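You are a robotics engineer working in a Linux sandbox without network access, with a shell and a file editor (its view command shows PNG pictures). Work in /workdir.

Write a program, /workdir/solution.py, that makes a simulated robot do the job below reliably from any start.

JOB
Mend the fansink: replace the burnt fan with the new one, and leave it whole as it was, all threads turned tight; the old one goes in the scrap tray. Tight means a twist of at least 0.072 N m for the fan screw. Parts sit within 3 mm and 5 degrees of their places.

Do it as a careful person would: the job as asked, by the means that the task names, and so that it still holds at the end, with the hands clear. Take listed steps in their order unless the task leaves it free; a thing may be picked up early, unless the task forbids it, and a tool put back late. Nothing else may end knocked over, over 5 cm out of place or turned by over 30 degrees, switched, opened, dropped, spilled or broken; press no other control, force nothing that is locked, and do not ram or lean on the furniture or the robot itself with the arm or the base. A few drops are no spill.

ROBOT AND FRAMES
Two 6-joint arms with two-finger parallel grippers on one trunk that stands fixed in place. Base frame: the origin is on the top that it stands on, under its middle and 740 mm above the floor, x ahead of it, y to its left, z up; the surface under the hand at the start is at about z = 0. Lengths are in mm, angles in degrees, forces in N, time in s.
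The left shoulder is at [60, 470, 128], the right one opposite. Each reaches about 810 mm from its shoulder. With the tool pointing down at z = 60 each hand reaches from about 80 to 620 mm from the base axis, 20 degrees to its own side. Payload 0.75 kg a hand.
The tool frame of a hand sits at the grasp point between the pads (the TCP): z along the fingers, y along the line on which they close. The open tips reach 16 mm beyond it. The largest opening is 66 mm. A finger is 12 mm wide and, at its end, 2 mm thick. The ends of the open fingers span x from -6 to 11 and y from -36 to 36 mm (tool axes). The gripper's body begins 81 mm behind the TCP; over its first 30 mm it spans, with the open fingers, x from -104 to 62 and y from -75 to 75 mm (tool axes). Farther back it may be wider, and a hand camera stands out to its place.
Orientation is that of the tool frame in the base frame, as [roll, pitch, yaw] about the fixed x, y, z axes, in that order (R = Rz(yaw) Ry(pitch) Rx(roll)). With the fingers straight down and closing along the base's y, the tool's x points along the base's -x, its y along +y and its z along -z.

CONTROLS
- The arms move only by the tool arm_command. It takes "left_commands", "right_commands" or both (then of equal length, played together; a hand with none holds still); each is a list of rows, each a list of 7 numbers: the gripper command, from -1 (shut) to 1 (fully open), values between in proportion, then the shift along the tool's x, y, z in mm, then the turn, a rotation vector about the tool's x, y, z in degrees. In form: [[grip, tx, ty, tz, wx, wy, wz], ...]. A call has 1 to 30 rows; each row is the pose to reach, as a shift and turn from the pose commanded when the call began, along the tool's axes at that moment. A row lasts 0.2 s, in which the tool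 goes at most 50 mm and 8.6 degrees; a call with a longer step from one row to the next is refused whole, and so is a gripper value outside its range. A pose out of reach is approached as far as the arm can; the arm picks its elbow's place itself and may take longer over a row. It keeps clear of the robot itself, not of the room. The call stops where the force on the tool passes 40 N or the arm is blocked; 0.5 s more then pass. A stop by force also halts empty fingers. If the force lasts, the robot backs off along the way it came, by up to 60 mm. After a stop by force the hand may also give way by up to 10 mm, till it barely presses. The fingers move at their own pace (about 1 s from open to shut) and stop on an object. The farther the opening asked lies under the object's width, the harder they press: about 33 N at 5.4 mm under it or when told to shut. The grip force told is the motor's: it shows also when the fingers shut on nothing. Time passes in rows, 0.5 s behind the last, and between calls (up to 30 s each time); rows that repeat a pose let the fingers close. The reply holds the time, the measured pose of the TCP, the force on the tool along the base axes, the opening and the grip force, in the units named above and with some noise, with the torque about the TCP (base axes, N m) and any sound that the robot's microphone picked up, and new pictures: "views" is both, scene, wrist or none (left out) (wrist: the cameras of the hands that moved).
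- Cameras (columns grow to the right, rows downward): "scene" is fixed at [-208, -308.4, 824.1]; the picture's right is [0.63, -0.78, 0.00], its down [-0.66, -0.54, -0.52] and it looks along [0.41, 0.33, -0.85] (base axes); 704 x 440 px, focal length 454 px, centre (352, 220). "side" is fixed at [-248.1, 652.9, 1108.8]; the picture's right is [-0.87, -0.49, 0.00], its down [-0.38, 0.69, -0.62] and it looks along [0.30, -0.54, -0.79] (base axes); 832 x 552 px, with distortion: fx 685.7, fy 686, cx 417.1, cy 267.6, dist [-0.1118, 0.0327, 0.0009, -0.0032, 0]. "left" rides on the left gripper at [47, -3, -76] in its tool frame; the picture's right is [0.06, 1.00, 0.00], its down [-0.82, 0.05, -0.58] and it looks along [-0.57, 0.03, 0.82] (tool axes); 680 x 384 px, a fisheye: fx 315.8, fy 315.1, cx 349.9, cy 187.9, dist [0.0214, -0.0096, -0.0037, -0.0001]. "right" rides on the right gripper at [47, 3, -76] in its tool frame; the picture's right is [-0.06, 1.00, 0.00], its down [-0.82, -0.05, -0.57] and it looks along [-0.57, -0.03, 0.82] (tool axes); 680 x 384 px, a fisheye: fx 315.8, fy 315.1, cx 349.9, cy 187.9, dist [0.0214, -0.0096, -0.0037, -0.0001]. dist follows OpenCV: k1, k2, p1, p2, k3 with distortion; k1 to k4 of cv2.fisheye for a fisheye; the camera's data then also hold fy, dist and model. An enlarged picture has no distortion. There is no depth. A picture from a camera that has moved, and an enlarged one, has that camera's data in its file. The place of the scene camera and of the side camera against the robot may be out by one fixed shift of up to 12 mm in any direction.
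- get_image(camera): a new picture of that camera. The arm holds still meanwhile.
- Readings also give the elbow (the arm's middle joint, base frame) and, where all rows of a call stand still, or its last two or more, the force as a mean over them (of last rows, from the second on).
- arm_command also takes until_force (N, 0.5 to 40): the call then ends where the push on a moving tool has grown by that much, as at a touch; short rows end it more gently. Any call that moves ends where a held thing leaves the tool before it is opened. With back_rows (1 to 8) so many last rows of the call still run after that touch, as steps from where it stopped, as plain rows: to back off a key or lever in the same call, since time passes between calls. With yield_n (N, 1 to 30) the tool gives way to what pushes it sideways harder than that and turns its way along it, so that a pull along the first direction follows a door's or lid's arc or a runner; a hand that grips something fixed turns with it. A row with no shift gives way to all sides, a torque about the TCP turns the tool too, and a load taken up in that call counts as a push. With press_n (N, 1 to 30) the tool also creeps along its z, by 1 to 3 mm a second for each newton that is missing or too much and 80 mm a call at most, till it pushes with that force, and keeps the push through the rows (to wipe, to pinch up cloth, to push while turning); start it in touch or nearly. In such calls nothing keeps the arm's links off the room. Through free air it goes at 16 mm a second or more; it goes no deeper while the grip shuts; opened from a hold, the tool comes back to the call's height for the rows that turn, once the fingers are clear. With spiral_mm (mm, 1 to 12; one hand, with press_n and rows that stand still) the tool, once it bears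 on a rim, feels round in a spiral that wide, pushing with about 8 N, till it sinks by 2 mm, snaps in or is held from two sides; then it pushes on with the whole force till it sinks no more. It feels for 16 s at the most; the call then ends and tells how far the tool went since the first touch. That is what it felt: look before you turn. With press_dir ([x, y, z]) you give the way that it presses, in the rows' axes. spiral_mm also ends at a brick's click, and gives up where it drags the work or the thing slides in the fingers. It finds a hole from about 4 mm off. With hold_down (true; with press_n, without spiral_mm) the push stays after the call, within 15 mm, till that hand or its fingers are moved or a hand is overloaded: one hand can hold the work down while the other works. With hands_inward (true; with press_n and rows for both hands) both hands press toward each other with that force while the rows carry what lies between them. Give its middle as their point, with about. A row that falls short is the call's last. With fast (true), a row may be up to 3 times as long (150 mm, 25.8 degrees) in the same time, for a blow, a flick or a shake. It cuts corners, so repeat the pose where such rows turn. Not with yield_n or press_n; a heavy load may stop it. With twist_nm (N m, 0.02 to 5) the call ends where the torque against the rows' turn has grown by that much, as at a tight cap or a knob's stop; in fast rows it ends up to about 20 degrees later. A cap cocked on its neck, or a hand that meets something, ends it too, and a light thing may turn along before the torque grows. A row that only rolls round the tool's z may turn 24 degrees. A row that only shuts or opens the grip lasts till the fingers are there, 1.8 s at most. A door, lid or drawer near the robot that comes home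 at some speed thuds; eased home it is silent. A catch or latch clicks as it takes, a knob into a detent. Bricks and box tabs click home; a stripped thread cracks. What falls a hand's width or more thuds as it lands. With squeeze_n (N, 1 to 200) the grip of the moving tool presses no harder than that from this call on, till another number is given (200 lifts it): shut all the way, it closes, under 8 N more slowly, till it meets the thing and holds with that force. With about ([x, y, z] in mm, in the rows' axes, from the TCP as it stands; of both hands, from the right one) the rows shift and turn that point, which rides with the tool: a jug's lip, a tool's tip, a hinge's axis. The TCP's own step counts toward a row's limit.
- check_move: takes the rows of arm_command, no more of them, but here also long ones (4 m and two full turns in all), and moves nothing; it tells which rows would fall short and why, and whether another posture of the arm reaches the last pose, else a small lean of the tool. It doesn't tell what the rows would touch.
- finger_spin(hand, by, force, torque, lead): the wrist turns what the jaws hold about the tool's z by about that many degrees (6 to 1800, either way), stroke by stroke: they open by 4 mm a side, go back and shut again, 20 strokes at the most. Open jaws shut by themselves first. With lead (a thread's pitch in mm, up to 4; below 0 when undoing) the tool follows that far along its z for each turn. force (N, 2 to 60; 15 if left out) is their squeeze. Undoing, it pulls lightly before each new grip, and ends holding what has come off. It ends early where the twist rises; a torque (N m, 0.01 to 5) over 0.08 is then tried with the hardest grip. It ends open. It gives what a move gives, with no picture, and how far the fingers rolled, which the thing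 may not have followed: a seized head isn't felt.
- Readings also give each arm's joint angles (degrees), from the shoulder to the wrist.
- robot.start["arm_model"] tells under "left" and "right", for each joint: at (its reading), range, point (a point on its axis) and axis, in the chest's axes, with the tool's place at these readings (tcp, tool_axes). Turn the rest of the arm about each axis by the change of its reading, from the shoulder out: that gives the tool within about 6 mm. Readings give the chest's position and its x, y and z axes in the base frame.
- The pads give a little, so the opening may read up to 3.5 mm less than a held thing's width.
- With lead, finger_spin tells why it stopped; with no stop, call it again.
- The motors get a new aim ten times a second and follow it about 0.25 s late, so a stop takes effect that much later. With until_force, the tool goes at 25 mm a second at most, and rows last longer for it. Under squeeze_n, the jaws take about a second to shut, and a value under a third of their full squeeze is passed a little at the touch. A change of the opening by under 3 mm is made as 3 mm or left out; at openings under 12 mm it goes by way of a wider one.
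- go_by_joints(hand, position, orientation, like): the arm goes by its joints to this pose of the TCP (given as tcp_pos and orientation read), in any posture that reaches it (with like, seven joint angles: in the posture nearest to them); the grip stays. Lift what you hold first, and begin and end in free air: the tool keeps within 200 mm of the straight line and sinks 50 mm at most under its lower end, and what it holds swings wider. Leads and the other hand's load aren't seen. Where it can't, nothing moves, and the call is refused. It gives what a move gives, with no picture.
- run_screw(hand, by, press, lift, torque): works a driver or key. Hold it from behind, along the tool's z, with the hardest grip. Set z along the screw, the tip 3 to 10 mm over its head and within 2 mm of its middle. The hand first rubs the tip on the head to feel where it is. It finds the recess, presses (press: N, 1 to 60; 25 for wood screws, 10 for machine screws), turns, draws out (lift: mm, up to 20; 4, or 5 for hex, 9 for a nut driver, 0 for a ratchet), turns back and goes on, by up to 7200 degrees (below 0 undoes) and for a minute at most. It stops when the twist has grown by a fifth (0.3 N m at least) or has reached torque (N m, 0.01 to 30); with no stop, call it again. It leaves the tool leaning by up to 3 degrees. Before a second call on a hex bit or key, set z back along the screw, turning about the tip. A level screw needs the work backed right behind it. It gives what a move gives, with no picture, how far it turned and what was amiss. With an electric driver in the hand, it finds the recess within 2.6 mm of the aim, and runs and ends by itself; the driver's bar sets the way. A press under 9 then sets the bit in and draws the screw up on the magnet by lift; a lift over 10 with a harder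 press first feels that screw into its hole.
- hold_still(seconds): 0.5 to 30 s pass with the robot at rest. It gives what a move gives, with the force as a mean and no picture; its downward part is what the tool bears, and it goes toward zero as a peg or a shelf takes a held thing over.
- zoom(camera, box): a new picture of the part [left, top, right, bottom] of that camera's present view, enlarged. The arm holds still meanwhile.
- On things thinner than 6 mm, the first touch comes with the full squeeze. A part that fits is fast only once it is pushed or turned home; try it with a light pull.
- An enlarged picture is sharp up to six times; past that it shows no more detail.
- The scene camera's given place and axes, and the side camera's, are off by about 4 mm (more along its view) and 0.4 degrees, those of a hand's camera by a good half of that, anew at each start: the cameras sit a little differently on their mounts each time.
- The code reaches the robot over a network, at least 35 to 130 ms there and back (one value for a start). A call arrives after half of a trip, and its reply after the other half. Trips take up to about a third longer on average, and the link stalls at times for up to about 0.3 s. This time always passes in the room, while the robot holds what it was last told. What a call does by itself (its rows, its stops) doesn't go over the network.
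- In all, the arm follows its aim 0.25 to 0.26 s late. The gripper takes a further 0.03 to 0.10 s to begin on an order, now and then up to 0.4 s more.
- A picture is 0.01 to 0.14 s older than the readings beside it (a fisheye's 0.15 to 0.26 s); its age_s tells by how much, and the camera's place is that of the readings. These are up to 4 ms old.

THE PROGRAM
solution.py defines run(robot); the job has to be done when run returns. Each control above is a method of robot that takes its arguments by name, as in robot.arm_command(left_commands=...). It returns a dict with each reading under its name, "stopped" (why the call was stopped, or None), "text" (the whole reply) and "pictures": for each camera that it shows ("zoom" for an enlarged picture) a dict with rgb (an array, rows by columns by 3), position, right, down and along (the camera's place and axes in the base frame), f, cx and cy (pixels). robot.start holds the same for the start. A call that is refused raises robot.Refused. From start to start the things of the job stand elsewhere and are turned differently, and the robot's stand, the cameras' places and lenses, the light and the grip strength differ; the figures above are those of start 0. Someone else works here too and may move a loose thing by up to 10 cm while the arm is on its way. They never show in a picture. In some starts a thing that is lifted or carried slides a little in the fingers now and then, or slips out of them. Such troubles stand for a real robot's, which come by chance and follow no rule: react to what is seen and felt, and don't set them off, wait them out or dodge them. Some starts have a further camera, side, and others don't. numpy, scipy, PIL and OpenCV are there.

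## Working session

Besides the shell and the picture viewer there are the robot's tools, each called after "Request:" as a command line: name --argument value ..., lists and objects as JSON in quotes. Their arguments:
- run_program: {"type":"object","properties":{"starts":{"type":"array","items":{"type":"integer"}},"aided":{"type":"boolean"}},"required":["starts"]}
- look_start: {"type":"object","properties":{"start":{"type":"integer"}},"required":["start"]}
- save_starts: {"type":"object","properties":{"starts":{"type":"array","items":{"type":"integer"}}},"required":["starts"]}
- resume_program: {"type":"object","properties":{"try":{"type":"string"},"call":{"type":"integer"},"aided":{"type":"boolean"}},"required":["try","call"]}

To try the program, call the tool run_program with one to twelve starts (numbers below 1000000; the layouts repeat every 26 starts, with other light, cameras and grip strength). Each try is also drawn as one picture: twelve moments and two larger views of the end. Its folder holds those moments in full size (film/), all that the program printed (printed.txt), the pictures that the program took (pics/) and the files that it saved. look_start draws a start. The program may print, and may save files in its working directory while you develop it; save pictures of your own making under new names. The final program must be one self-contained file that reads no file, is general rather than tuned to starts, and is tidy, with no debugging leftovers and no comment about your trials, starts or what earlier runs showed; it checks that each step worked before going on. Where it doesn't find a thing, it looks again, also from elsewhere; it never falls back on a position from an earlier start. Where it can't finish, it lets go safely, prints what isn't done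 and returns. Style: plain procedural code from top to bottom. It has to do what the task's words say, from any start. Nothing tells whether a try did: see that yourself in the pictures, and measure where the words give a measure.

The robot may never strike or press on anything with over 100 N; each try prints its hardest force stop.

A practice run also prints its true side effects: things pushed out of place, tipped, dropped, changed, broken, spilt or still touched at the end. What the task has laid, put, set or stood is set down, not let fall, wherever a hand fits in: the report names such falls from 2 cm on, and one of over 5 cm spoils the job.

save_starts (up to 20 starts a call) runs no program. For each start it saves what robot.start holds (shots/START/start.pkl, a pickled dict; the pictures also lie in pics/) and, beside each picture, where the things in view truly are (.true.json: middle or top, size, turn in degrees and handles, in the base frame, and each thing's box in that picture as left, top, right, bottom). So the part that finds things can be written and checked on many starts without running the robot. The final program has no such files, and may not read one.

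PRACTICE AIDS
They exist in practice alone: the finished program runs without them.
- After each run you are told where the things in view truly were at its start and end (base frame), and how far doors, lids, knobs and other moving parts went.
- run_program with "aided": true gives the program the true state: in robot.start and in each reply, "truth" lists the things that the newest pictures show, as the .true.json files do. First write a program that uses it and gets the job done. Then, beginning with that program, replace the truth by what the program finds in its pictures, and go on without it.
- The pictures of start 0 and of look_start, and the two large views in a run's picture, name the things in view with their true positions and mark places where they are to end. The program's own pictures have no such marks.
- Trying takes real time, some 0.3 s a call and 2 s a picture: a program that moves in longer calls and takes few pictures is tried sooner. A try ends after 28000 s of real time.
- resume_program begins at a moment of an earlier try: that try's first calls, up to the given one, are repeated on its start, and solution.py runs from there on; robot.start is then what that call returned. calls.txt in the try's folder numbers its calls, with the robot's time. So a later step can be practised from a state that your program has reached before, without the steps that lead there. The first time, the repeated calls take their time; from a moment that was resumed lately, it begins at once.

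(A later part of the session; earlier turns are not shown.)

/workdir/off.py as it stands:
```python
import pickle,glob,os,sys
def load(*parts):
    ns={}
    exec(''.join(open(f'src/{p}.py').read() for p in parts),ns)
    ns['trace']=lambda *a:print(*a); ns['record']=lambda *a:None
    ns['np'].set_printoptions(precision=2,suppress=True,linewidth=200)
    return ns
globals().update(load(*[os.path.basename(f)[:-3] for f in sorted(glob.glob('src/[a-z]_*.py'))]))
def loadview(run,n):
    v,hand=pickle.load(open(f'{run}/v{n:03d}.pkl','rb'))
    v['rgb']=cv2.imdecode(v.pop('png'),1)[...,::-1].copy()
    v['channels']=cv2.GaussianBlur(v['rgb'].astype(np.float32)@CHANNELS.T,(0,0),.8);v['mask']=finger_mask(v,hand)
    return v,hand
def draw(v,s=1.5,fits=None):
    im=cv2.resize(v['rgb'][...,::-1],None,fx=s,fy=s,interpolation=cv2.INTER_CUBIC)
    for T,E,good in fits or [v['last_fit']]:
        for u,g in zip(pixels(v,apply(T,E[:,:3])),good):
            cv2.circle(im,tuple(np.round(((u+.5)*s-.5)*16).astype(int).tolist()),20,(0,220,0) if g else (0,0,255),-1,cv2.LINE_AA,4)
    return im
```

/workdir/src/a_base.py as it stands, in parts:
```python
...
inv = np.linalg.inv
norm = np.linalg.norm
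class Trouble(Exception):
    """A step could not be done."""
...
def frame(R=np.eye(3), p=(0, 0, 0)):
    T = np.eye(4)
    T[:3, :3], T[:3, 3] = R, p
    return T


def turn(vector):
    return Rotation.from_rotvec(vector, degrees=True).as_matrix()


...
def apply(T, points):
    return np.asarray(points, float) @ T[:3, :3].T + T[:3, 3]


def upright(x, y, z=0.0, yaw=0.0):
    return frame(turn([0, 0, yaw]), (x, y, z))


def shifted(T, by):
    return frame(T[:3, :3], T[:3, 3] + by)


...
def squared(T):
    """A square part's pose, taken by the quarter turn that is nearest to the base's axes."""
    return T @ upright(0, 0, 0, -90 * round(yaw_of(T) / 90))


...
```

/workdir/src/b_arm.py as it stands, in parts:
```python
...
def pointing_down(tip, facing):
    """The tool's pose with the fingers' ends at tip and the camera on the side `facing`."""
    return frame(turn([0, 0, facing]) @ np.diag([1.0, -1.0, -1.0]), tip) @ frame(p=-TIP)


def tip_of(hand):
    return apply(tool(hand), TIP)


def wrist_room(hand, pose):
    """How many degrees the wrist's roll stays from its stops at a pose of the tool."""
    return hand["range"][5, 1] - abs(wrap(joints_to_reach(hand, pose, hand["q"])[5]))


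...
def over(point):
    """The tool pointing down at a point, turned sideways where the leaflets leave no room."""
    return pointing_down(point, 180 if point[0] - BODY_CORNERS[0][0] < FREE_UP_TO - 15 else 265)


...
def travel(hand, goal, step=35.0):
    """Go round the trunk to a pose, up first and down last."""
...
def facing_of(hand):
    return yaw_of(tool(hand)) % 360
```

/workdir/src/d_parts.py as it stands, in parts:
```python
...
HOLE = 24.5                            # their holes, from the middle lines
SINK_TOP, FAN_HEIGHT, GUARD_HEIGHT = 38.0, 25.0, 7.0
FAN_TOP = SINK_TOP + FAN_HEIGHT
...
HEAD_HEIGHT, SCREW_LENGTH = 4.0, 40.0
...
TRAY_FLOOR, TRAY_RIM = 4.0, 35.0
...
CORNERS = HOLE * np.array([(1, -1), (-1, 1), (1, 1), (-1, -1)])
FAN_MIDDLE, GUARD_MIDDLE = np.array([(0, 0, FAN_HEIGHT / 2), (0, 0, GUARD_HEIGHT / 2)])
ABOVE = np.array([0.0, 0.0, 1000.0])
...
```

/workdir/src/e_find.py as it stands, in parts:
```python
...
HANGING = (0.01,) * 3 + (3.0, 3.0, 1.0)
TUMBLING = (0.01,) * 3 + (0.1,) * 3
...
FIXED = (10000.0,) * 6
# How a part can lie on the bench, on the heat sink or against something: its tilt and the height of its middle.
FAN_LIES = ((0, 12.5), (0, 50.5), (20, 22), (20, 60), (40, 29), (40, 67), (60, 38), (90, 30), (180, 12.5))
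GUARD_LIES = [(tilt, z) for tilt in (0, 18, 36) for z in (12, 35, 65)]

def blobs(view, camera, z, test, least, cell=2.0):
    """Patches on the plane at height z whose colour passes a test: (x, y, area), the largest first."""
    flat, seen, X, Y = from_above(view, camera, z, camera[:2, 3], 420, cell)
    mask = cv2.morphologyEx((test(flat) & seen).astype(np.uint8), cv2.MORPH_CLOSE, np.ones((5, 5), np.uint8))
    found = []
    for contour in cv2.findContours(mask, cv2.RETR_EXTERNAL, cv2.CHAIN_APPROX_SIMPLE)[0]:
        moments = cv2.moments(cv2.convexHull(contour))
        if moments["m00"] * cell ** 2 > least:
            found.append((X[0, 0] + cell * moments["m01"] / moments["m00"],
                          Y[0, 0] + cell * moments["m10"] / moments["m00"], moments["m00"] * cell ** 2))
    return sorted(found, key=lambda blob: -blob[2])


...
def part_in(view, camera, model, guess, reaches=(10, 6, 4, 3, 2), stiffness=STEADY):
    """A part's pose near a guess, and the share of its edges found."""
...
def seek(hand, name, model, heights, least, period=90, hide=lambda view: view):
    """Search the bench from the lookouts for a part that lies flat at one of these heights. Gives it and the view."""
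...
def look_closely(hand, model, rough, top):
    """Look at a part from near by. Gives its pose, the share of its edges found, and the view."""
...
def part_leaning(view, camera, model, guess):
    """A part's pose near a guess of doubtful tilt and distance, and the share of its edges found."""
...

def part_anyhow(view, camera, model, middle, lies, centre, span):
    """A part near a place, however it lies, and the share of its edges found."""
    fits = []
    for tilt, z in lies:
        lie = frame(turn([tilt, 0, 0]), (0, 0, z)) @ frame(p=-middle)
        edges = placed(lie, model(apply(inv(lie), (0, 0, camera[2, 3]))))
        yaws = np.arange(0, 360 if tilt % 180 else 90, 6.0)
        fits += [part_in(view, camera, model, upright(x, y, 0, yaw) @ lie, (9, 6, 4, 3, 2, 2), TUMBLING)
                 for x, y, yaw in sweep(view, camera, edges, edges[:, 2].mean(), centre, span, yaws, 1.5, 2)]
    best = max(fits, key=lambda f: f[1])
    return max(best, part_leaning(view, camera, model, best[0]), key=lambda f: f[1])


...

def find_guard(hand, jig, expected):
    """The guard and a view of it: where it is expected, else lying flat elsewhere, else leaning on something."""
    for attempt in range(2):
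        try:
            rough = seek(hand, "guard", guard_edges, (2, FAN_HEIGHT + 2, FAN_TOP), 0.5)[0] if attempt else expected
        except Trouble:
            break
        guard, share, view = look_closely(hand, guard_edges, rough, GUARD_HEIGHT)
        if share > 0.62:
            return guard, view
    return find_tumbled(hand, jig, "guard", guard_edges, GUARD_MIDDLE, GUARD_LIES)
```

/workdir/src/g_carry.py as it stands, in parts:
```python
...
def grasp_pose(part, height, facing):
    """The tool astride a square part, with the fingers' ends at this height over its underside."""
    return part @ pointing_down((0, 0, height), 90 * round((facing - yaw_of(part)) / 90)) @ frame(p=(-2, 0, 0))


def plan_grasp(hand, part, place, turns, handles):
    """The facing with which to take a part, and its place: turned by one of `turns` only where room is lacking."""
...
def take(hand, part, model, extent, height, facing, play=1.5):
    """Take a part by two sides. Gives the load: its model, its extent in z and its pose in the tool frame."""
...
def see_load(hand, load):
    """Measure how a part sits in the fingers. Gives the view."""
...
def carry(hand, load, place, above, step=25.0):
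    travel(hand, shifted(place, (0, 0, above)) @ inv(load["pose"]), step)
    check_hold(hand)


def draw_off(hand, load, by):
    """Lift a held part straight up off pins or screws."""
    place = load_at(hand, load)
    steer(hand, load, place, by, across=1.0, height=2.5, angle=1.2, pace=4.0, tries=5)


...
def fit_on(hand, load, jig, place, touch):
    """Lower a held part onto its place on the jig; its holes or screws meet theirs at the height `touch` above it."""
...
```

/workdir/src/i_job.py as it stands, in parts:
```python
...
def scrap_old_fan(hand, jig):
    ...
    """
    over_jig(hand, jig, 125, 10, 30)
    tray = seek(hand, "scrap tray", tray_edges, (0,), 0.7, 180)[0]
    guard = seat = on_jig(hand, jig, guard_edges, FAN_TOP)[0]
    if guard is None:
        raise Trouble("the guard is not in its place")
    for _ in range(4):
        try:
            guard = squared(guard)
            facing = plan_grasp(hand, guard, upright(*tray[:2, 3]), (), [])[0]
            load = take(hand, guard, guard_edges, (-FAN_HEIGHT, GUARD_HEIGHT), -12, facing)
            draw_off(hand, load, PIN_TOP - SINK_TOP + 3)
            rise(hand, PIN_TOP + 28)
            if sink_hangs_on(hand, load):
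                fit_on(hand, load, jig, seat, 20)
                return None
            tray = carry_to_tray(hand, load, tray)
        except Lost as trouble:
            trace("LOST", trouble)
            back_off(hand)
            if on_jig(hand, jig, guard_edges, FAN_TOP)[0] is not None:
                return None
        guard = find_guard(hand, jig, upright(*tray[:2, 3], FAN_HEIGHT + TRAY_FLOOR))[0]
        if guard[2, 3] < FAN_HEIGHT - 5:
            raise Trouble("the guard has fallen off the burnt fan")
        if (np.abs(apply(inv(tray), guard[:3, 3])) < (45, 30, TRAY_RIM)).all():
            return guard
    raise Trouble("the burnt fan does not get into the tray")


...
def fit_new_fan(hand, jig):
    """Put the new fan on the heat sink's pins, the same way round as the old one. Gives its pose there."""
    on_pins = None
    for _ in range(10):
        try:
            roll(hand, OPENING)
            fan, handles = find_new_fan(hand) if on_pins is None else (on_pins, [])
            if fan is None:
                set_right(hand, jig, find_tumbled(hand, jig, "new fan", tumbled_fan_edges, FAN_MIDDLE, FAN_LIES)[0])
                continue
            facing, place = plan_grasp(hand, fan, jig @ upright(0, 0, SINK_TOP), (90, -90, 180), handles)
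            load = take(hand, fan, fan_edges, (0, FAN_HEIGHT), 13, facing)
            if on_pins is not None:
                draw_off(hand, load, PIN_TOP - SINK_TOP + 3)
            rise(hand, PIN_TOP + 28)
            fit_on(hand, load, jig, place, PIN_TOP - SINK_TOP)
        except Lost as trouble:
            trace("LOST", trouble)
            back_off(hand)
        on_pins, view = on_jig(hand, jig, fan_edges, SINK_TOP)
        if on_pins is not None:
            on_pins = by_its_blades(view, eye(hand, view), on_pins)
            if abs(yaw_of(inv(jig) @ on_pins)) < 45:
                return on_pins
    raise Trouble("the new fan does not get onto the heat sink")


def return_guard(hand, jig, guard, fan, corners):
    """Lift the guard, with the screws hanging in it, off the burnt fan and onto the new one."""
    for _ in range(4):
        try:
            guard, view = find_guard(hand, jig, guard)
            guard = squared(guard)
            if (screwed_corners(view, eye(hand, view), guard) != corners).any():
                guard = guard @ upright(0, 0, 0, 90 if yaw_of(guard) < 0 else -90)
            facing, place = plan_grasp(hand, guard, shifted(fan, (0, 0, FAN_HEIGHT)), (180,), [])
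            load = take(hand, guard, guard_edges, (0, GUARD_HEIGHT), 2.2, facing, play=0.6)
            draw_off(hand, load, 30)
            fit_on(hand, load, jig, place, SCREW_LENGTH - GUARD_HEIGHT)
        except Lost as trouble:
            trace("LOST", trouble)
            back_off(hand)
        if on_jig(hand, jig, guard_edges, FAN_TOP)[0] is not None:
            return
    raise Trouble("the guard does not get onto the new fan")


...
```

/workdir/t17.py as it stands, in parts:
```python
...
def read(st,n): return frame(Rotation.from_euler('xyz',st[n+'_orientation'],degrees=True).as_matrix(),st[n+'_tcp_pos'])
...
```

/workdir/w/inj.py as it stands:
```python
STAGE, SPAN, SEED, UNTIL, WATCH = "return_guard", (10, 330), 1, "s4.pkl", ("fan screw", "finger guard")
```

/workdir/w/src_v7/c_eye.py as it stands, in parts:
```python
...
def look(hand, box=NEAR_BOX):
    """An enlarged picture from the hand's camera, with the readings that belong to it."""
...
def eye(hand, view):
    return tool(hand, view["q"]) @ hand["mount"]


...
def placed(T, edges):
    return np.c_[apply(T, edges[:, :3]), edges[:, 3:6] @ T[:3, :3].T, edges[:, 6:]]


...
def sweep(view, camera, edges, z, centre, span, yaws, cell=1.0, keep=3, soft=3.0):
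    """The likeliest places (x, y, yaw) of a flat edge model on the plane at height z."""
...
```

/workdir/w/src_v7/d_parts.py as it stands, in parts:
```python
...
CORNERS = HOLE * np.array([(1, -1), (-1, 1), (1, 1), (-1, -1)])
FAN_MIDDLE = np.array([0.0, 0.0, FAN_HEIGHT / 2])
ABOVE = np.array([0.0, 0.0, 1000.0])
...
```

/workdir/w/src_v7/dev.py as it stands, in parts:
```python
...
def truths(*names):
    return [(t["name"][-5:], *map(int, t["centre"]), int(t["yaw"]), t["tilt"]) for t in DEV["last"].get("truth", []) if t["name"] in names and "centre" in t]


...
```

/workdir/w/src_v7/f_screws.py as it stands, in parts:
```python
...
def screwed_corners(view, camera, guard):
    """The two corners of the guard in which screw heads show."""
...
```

```bash
cd /workdir; cat > t96.py <<'EOF'
from off import *
import time
trace=lambda *a:None
def show(f,M): return (round(f[1],2),apply(f[0],M).round().astype(int).tolist(),int(np.degrees(np.arccos(f[0][2,2]))))
print('guard')
for r,n,span in (("066_start4",26,30),("067_start8",41,30),("067_start9",40,30),("067_start11",40,30),("067_start6",40,30),("066_start11",24,140),("066_start11",26,140),("066_start4",23,30),("066_start11",22,30),("066_start10",22,30),("067_start8",37,30),("067_start8",38,30)):
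    v,h=loadview('runs/'+r,n); t0=time.time()
    c=tip_of(h)[:2] if span<100 else (100,110)
    print(r,n,show(part_anyhow(v,eye(h,v),guard_edges,GUARD_MIDDLE,GUARD_LIES,c,span),GUARD_MIDDLE),'%.1f'%(time.time()-t0))
print('fan neg')
for r,n,span in (("066_start4",23,30),("066_start11",22,30),("066_start10",22,30),("067_start8",38,30),("066_start10",23,30)):
    v,h=loadview('runs/'+r,n); t0=time.time()
    print(r,n,show(part_anyhow(v,eye(h,v),tumbled_fan_edges,FAN_MIDDLE,FAN_LIES,tip_of(h)[:2],span),FAN_MIDDLE),'%.1f'%(time.time()-t0))
print('fan pos')
for run in sorted(glob.glob('runs/03[2-6]_start41')):
    L=open(run+'/log.txt').read().split('\n')
    for i,l in enumerate(L):
        if l.startswith('tumbled '):
            n=int([k for k in L[:i] if k.startswith('look')][-1].split()[1])
            try: v,h=loadview(run,n)
            except Exception as e: print(run,e); continue
            t0=time.time()
            print(run,l[:60],show(part_anyhow(v,eye(h,v),tumbled_fan_edges,FAN_MIDDLE,FAN_LIES,tip_of(h)[:2]-[20,0],30),FAN_MIDDLE),'%.1f'%(time.time()-t0))
EOF
python3 t96.py
```

```text
guard
066_start4 26 (0.79, [126, 96, 34], 10) 4.1
067_start8 41 (0.81, [88, 132, 38], 10) 3.4
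067_start9 40 (0.83, [90, 65, 26], 34) 4.7
067_start11 40 (0.71, [117, 19, 70], 6) 4.7
067_start6 40 (0.85, [126, 57, 23], 42) 4.8
066_start11 24 (0.44, [141, 128, 74], 27) 7.8
066_start11 26 (0.63, [143, 119, 37], 38) 7.7
066_start4 23 (0.64, [105, -11, 24], 12) 4.9
066_start11 22 (0.62, [109, -21, 8], 1) 3.1
066_start10 22 (0.63, [100, -66, 1], 34) 4.2
067_start8 37 (0.36, [93, 3, 64], 26) 4.2
067_start8 38 (0.27, [63, 221, 66], 3) 4.7
fan neg
066_start4 23 (0.85, [105, -24, 25], 71) 3.8
066_start11 22 (0.85, [109, 29, 25], 104) 3.4
066_start10 22 (0.81, [101, -15, 19], 89) 3.8
067_start8 38 (0.85, [44, 206, 17], 0) 3.2
066_start10 23 (0.63, [67, 173, 25], 93) 3.4
fan pos
runs/032_start41 tumbled 0.98 [ 120.51 -130.21   13.82] 179.88 (0.98, [121, -130, 14], 179) 3.3
runs/032_start41 tumbled 0.98 [ 158.17 -218.42   14.48] 179.66 (0.98, [158, -218, 14], 179) 3.5
runs/032_start41 tumbled 0.91 [ 157.71 -211.16   34.24] 87.15 (1.0, [158, -211, 34], 92) 3.7
runs/033_start41 tumbled 0.85 [ 142.68 -110.53   31.66] 90.23 (0.99, [138, -111, 30], 89) 3.7
runs/034_start41 tumbled 0.88 [107.85 -89.62  29.98] 41.21 (0.89, [108, -90, 30], 41) 3.4
runs/035_start41 tumbled 0.92 [123.95 -28.2   65.16] 32.41 (0.93, [124, -28, 65], 32) 3.2
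runs/036_start41 tumbled 0.95 [131.93 -28.69  51.23] 0.79 (0.95, [132, -29, 51], 0) 2.8
```

```bash
cd /workdir; python3 - <<'EOF'
p='src/e_find.py'; s=open(p).read()
a=s.index('# How a part can lie'); b=s.index('\n\ndef blobs')
s=s[:a]+'''# What to look for after a fall. A lie is a tilt and the height of the middle; least is the share of edges needed.
TUMBLED_FAN = {"name": "new fan", "model": tumbled_fan_edges, "middle": FAN_MIDDLE, "least": 0.78,
               "lies": [(0, 12.5), (0, 50.5), (20, 22), (20, 60), (40, 29), (40, 67), (60, 38), (90, 30), (180, 12.5)]}
TUMBLED_GUARD = {"name": "guard", "model": guard_edges, "middle": np.array([0, 0, GUARD_HEIGHT / 2]), "least": 0.62,
                 "lies": [(tilt, z) for tilt in (0, 18, 36) for z in (12, 35, 65)]}
'''+s[b:]
a=s.index('def part_anyhow('); b=s.index('def find_guard(')
s=s[:a]+'''def part_anyhow(view, camera, jig, kind, centre, span):
    """A part near a place, however it lies, and the share of its edges found: none if it is in the bench or sink."""
    model, fits = kind["model"], []

    def merit(found):
        middle = apply(inv(jig) @ found[0], kind["middle"])
        return found[1] * (middle[2] > -15 and (np.abs(middle) > (40, 52, SINK_TOP - 3)).any())

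    for tilt, z in kind["lies"]:
        lie = frame(turn([tilt, 0, 0]), (0, 0, z)) @ frame(p=-kind["middle"])
        edges = placed(lie, model(apply(inv(lie), (0, 0, camera[2, 3]))))
        yaws = np.arange(0, 360 if tilt % 180 else 90, 6.0)
        fits += [part_in(view, camera, model, upright(x, y, 0, yaw) @ lie, (9, 6, 4, 3, 2, 2), TUMBLING)
                 for x, y, yaw in sweep(view, camera, edges, edges[:, 2].mean(), centre, span, yaws, 1.5, 2)]
    best = max(fits, key=merit)
    best = max(best, part_leaning(view, camera, model, best[0]), key=merit)
    return best[0], merit(best)


def find_tumbled(hand, jig, kind):
    """A part where a fall or a turn has left it, on the jig or on the hand's side of it. Gives it and the view."""
    for y in np.array([100, 20, 190, -60]) * (1 if hand["name"] == "left" else -1):
        travel(hand, pointing_down(apply(jig, (30, y, 230)), 180))
        view = look(hand)
        rough, share = part_anyhow(view, eye(hand, view), jig, kind, apply(jig, (0, y, 0)), 140)
        middle = apply(rough, kind["middle"])
        trace("tumbled?", share, middle, float(np.degrees(np.arccos(rough[2, 2]))), truths("new fan", "finger guard"))
        if share > 0.5:
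            travel(hand, over(middle + [20, 0, 100]))
            view = look(hand)
            part, share = part_anyhow(view, eye(hand, view), jig, kind, middle, 30)
            trace("tumbled", share, apply(part, kind["middle"]), float(np.degrees(np.arccos(part[2, 2]))))
            if share > kind["least"]:
                return part, view
    raise Trouble(f"the {kind['name']} was not found")


'''+s[b:]
s=s.replace('find_tumbled(hand, jig, "guard", guard_edges, GUARD_MIDDLE, GUARD_LIES)','find_tumbled(hand, jig, TUMBLED_GUARD)')
open(p,'w').write(s)
p='src/d_parts.py'; s=open(p).read()
s=s.replace('FAN_MIDDLE, GUARD_MIDDLE = np.array([(0, 0, FAN_HEIGHT / 2), (0, 0, GUARD_HEIGHT / 2)])','FAN_MIDDLE = np.array([0.0, 0.0, FAN_HEIGHT / 2])')
open(p,'w').write(s)
p='src/i_job.py'; s=open(p).read()
s=s.replace('find_tumbled(hand, jig, "new fan", tumbled_fan_edges, FAN_MIDDLE, FAN_LIES)','find_tumbled(hand, jig, TUMBLED_FAN)')
open(p,'w').write(s)
EOF
cat > t96.py <<'EOF'
from off import *
import time
trace=lambda *a:None
def show(f,M): return (round(f[1],2),apply(f[0],M).round().astype(int).tolist(),int(np.degrees(np.arccos(f[0][2,2]))))
def jig_of(r):
    for t in pickle.load(open(r+'/s1.pkl','rb')):
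        if isinstance(t,np.ndarray) and t.shape==(4,4): return t
def go(r,n,kind,span,off=(0,0)):
    v,h=loadview(r,n); c=tip_of(h)[:2]-off if span<100 else (100,110)
    try: jig=jig_of(r)
    except Exception: jig=upright(110,0)
    print(r[5:],n,show(part_anyhow(v,eye(h,v),jig,kind,c,span),kind['middle']))
print('guard')
for r,n,span in (("066_start4",26,30),("067_start8",41,30),("067_start9",40,30),("067_start11",40,30),("067_start6",40,30),("066_start11",26,140),("066_start4",23,30),("066_start11",22,30),("066_start10",22,30),("066_start4",22,30),("066_start10",21,30)):
    go('runs/'+r,n,TUMBLED_GUARD,span)
print('fan neg')
for r,n,span in (("066_start4",23,30),("066_start11",22,30),("066_start10",22,30),("066_start4",22,30),("066_start10",21,30)):
    go('runs/'+r,n,TUMBLED_FAN,span)
print('fan pos')
for run in sorted(glob.glob('runs/03[2-6]_start41')):
    L=open(run+'/log.txt').read().split('\n')
    for i,l in enumerate(L):
        if l.startswith('tumbled '):
            go(run,int([k for k in L[:i] if k.startswith('look')][-1].split()[1]),TUMBLED_FAN,30,(20,0))
EOF
python3 t96.py
```

```text
guard
066_start4 26 (np.float64(0.79), [126, 96, 34], 10)
067_start8 41 (np.float64(0.81), [88, 132, 38], 10)
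067_start9 40 (np.float64(0.83), [90, 65, 26], 34)
067_start11 40 (np.float64(0.71), [117, 19, 70], 6)
067_start6 40 (np.float64(0.85), [126, 57, 23], 42)
066_start11 26 (np.float64(0.63), [143, 119, 37], 38)
066_start4 23 (np.float64(0.62), [104, -8, 36], 37)
066_start11 22 (np.float64(0.52), [101, 3, 71], 17)
066_start10 22 (np.float64(0.58), [96, -32, 48], 32)
066_start4 22 (np.float64(0.6), [104, 3, 41], 12)
066_start10 21 (np.float64(0.55), [97, -29, 46], 30)
fan neg
066_start4 23 (np.float64(0.53), [87, -14, 55], 7)
066_start11 22 (np.float64(0.54), [90, 16, 63], 3)
066_start10 22 (np.float64(0.54), [79, -64, 62], 4)
066_start4 22 (np.float64(0.53), [87, -13, 53], 0)
066_start10 21 (np.float64(0.55), [77, -62, 62], 4)
fan pos
032_start41 6 (np.float64(0.98), [121, -130, 14], 179)
032_start41 12 (np.float64(0.98), [158, -218, 14], 179)
032_start41 20 (np.float64(1.0), [158, -211, 34], 92)
033_start41 8 (np.float64(0.99), [138, -111, 30], 89)
034_start41 8 (np.float64(0.89), [108, -90, 30], 41)
035_start41 9 (np.float64(0.93), [124, -28, 65], 32)
036_start41 8 (np.float64(0.95), [132, -29, 51], 0)
```

```bash
cd /workdir; sed -i 's/"least": 0.78/"least": 0.75/; s/"least": 0.62/"least": 0.66/' src/e_find.py; cat > t97.py <<'EOF'
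from off import *
import off
out=[]
screwed_corners.__globals__['trace']=lambda *a: out.append(a[1])
for run in sorted(glob.glob('runs/05[56]_*')+glob.glob('runs/065_*')):
    L=open(run+'/log.txt').read().split('\n')
    k3=[i for i,l in enumerate(L) if l.startswith('SAVE s3')][0]
    k4=[i for i,l in enumerate(L) if l.startswith('SAVE s4')][0]
    loads=[i for i in range(k3,k4) if L[i].startswith('load')]
    res=[]
    for i in loads[1:2]:
        n=int([k for k in L[:i] if k.startswith('look')][-1].split()[1])
        v,h=loadview(run,n)
        guess=inv(grasp_pose(np.eye(4),2.2,facing_of(h)))
        pose,share=part_in(v,h['mount'],guard_edges,guess,stiffness=HANGING)
        c=screwed_corners(v,inv(pose)@h['mount'],np.eye(4))
        res.append((round(share,2),int(facing_of(h)),c[0].tolist(),out[-1].round()))
    print(run[5:],res)
EOF
python3 t97.py
```

```text
055_start75 [(0.74, 179, [24.5, -24.5], array([166., 192.,  70.,  64.], dtype=float32))]
055_start76 [(0.76, 179, [24.5, -24.5], array([168., 204.,  74.,  63.], dtype=float32))]
055_start77 [(0.79, 179, [24.5, -24.5], array([187., 225.,  83.,  71.], dtype=float32))]
055_start79 [(0.81, 184, [24.5, -24.5], array([213., 236.,  90.,  82.], dtype=float32))]
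055_start80 [(0.75, 177, [24.5, -24.5], array([167., 205.,  78.,  67.], dtype=float32))]
055_start81 [(0.82, 183, [24.5, -24.5], array([207., 242.,  99.,  76.], dtype=float32))]
055_start82 [(0.74, 181, [24.5, -24.5], array([190., 204.,  90.,  69.], dtype=float32))]
055_start83 [(0.8, 179, [24.5, -24.5], array([166., 202.,  70.,  59.], dtype=float32))]
055_start84 [(0.78, 180, [24.5, -24.5], array([185., 215.,  92.,  58.], dtype=float32))]
055_start85 [(0.8, 181, [24.5, -24.5], array([193., 224.,  81.,  73.], dtype=float32))]
056_start2 [(0.79, 176, [24.5, -24.5], array([198., 242., 100.,  82.], dtype=float32))]
056_start37 [(0.85, 178, [24.5, -24.5], array([194., 234.,  87.,  72.], dtype=float32))]
056_start41 [(0.73, 183, [24.5, -24.5], array([163., 197.,  75.,  69.], dtype=float32))]
056_start52 [(0.79, 178, [24.5, -24.5], array([196., 231.,  89.,  76.], dtype=float32))]
056_start86 [(0.78, 176, [24.5, -24.5], array([192., 226.,  87.,  75.], dtype=float32))]
056_start87 [(0.79, 181, [24.5, -24.5], array([200., 233.,  92.,  77.], dtype=float32))]
056_start88 [(0.78, 180, [24.5, -24.5], array([169., 202.,  75.,  63.], dtype=float32))]
056_start89 [(0.75, 179, [24.5, -24.5], array([169., 200.,  69.,  66.], dtype=float32))]
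065_start103 [(0.81, 179, [24.5, -24.5], array([178., 228.,  85.,  76.], dtype=float32))]
065_start106 [(0.76, 177, [24.5, -24.5], array([186., 222.,  84.,  73.], dtype=float32))]
065_start107 [(0.79, 183, [24.5, -24.5], array([179., 213.,  81.,  70.], dtype=float32))]
065_start108 [(0.82, 181, [24.5, -24.5], array([220., 243., 102.,  87.], dtype=float32))]
065_start109 [(0.79, 179, [24.5, -24.5], array([167., 205.,  78.,  66.], dtype=float32))]
065_start110 [(0.74, 180, [24.5, -24.5], array([163., 200.,  73.,  63.], dtype=float32))]
065_start111 [(0.8, 181, [24.5, -24.5], array([170., 205.,  73.,  63.], dtype=float32))]
065_start113 [(0.75, 181, [24.5, -24.5], array([191., 216.,  82.,  81.], dtype=float32))]
```

```bash
cd /workdir; python3 - <<'EOF'
p='src/i_job.py'; s=open(p).read()
a=s.index("            guard, view = find_guard(hand, jig, guard)"); b=s.index("            fit_on(hand, load, jig, place, SCREW_LENGTH")
s=s[:a]+'''            guard = find_guard(hand, jig, guard)
            facing, place = plan_grasp(hand, guard, shifted(fan, (0, 0, FAN_HEIGHT)), (90, -90, 180), [])
            load = take(hand, guard, guard_edges, (0, GUARD_HEIGHT), 2.2, facing, play=0.6)
            draw_off(hand, load, 30)
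            place = screws_over_holes(hand, load, place, corners)
'''+s[b:]
s=s.replace('''def return_guard(''','''def screws_over_holes(hand, load, place, corners):
    """Carry the guard over its place. Gives that place, a quarter turn on if the screws would meet the pins."""
    carry(hand, load, place, SCREW_LENGTH + 2)
    view = see_load(hand, load)
    heads = screwed_corners(view, inv(load["pose"]) @ hand["mount"], np.eye(4))
    if norm(apply(place, (*heads[0], 0))[:2] - corners, axis=1).min() < HOLE:
        return place
    return max((place @ upright(0, 0, 0, yaw) for yaw in (90, -90)),
               key=lambda way: wrist_room(hand, way @ inv(load["pose"])))


def return_guard(''')
s=s.replace('''    if norm(apply(place, (*heads[0], 0))[:2] - corners, axis=1).min() < HOLE:''','''    if norm(place[:2, :2] @ heads[0] - corners, axis=1).min() < HOLE:''')
s=s.replace("            guard = squared(guard)\n","")
s=s.replace("FAN_HEIGHT + TRAY_FLOOR))[0]","FAN_HEIGHT + TRAY_FLOOR))")
open(p,'w').write(s)
p='src/e_find.py'; s=open(p).read()
a=s.index('def find_guard(')
s=s[:a]+'''def find_guard(hand, jig, expected):
    """The guard: where it is expected, else lying flat elsewhere, else leaning on something."""
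    for attempt in range(2):
        try:
            rough = seek(hand, "guard", guard_edges, (2, FAN_HEIGHT + 2, FAN_TOP), 0.5)[0] if attempt else expected
        except Trouble:
            break
        guard, share, _ = look_closely(hand, guard_edges, rough, GUARD_HEIGHT)
        if share > 0.62:
            return squared(guard)
    return squared(find_tumbled(hand, jig, TUMBLED_GUARD))
'''
s=s.replace("                return part, view\n    raise Trouble(f\"the {kind","                return part\n    raise Trouble(f\"the {kind")
s=s.replace(" on the hand's side of it. Gives it and the view.\"\"\""," on the hand's side of it.\"\"\"")
open(p,'w').write(s)
p='src/i_job.py'; s=open(p).read()
s=s.replace("find_tumbled(hand, jig, TUMBLED_FAN)[0]","find_tumbled(hand, jig, TUMBLED_FAN)")
open(p,'w').write(s)
EOF
sed -n 74,106p src/i_job.py; sed -n 148,185p src/i_job.py; python3 fin.py; echo 'STAGE, SPAN, SEED, UNTIL, WATCH = "return_guard",(10,330),1,"s4.pkl",("finger guard","fan screw")' > w/inj.py; cat w/inj.py; ./mk.sh "w/inj.py x20.py"
```

```text
def scrap_old_fan(hand, jig):
    """Set the burnt fan, with the guard and the loose screws on it, in the tray.

    Gives where the guard lies, or None if all is back on the heat sink, where the screws catch their threads again.
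    """
    over_jig(hand, jig, 125, 10, 30)
    tray = seek(hand, "scrap tray", tray_edges, (0,), 0.7, 180)[0]
    guard = seat = on_jig(hand, jig, guard_edges, FAN_TOP)[0]
    if guard is None:
        raise Trouble("the guard is not in its place")
    for _ in range(4):
        try:
            facing = plan_grasp(hand, guard, upright(*tray[:2, 3]), (), [])[0]
            load = take(hand, guard, guard_edges, (-FAN_HEIGHT, GUARD_HEIGHT), -12, facing)
            draw_off(hand, load, PIN_TOP - SINK_TOP + 3)
            rise(hand, PIN_TOP + 28)
            if sink_hangs_on(hand, load):
                fit_on(hand, load, jig, seat, 20)
                return None
            tray = carry_to_tray(hand, load, tray)
        except Lost as trouble:
            trace("LOST", trouble)
            back_off(hand)
            if on_jig(hand, jig, guard_edges, FAN_TOP)[0] is not None:
                return None
        guard = find_guard(hand, jig, upright(*tray[:2, 3], FAN_HEIGHT + TRAY_FLOOR))
        if guard[2, 3] < FAN_HEIGHT - 5:
            raise Trouble("the guard has fallen off the burnt fan")
        if (np.abs(apply(inv(tray), guard[:3, 3])) < (45, 30, TRAY_RIM)).all():
            return guard
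    raise Trouble("the burnt fan does not get into the tray")


            if abs(yaw_of(inv(jig) @ on_pins)) < 45:
                return on_pins
    raise Trouble("the new fan does not get onto the heat sink")


def screws_over_holes(hand, load, place, corners):
    """Carry the guard over its place. Gives that place, a quarter turn on if the screws would meet the pins."""
    carry(hand, load, place, SCREW_LENGTH + 2)
    view = see_load(hand, load)
    heads = screwed_corners(view, inv(load["pose"]) @ hand["mount"], np.eye(4))
    if norm(place[:2, :2] @ heads[0] - corners, axis=1).min() < HOLE:
        return place
    return max((place @ upright(0, 0, 0, yaw) for yaw in (90, -90)),
               key=lambda way: wrist_room(hand, way @ inv(load["pose"])))


def return_guard(hand, jig, guard, fan, corners):
    """Lift the guard, with the screws hanging in it, off the burnt fan and onto the new one."""
    for _ in range(4):
        try:
            guard = find_guard(hand, jig, guard)
            facing, place = plan_grasp(hand, guard, shifted(fan, (0, 0, FAN_HEIGHT)), (90, -90, 180), [])
            load = take(hand, guard, guard_edges, (0, GUARD_HEIGHT), 2.2, facing, play=0.6)
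            draw_off(hand, load, 30)
            place = screws_over_holes(hand, load, place, corners)
            fit_on(hand, load, jig, place, SCREW_LENGTH - GUARD_HEIGHT)
        except Lost as trouble:
            trace("LOST", trouble)
            back_off(hand)
        if on_jig(hand, jig, guard_edges, FAN_TOP)[0] is not None:
            return
    raise Trouble("the guard does not get onto the new fan")


def run_screws_in(hand, jig, corners):
    over_jig(hand, jig, 110)
    for corner in corners:
        run_in(hand, new_screw(jig, corner, THREAD_DEPTH))
undefined set()
unused top-level ['run'] []
unused in fin_edges {'at'}
unused in ring_edges {'at'}
unused in blade_edges {'at'}
unused in hole_edges {'at'}
long lines []
lines 1706
STAGE, SPAN, SEED, UNTIL, WATCH = "return_guard",(10,330),1,"s4.pkl",("finger guard","fan screw")
undefined {'inspect', 'zlib'} unused []
```

```bash
cd /workdir; sed -i 's/(0, 0, FAN_HEIGHT)), (90, -90, 180), \[\])/(0, 0, FAN_HEIGHT)), (180,), [])/' src/i_job.py; ./mk.sh "w/inj.py x20.py"; ls -d runs/067_* runs/066_* | tr '\n' ' '
```

```text
undefined {'zlib', 'inspect'} unused []
runs/066_start1 runs/066_start10 runs/066_start11 runs/066_start12 runs/066_start3 runs/066_start4 runs/066_start6 runs/066_start7 runs/066_start8 runs/066_start9 runs/067_start1 runs/067_start11 runs/067_start3 runs/067_start4 runs/067_start6 runs/067_start7 runs/067_start8 runs/067_start9 
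```

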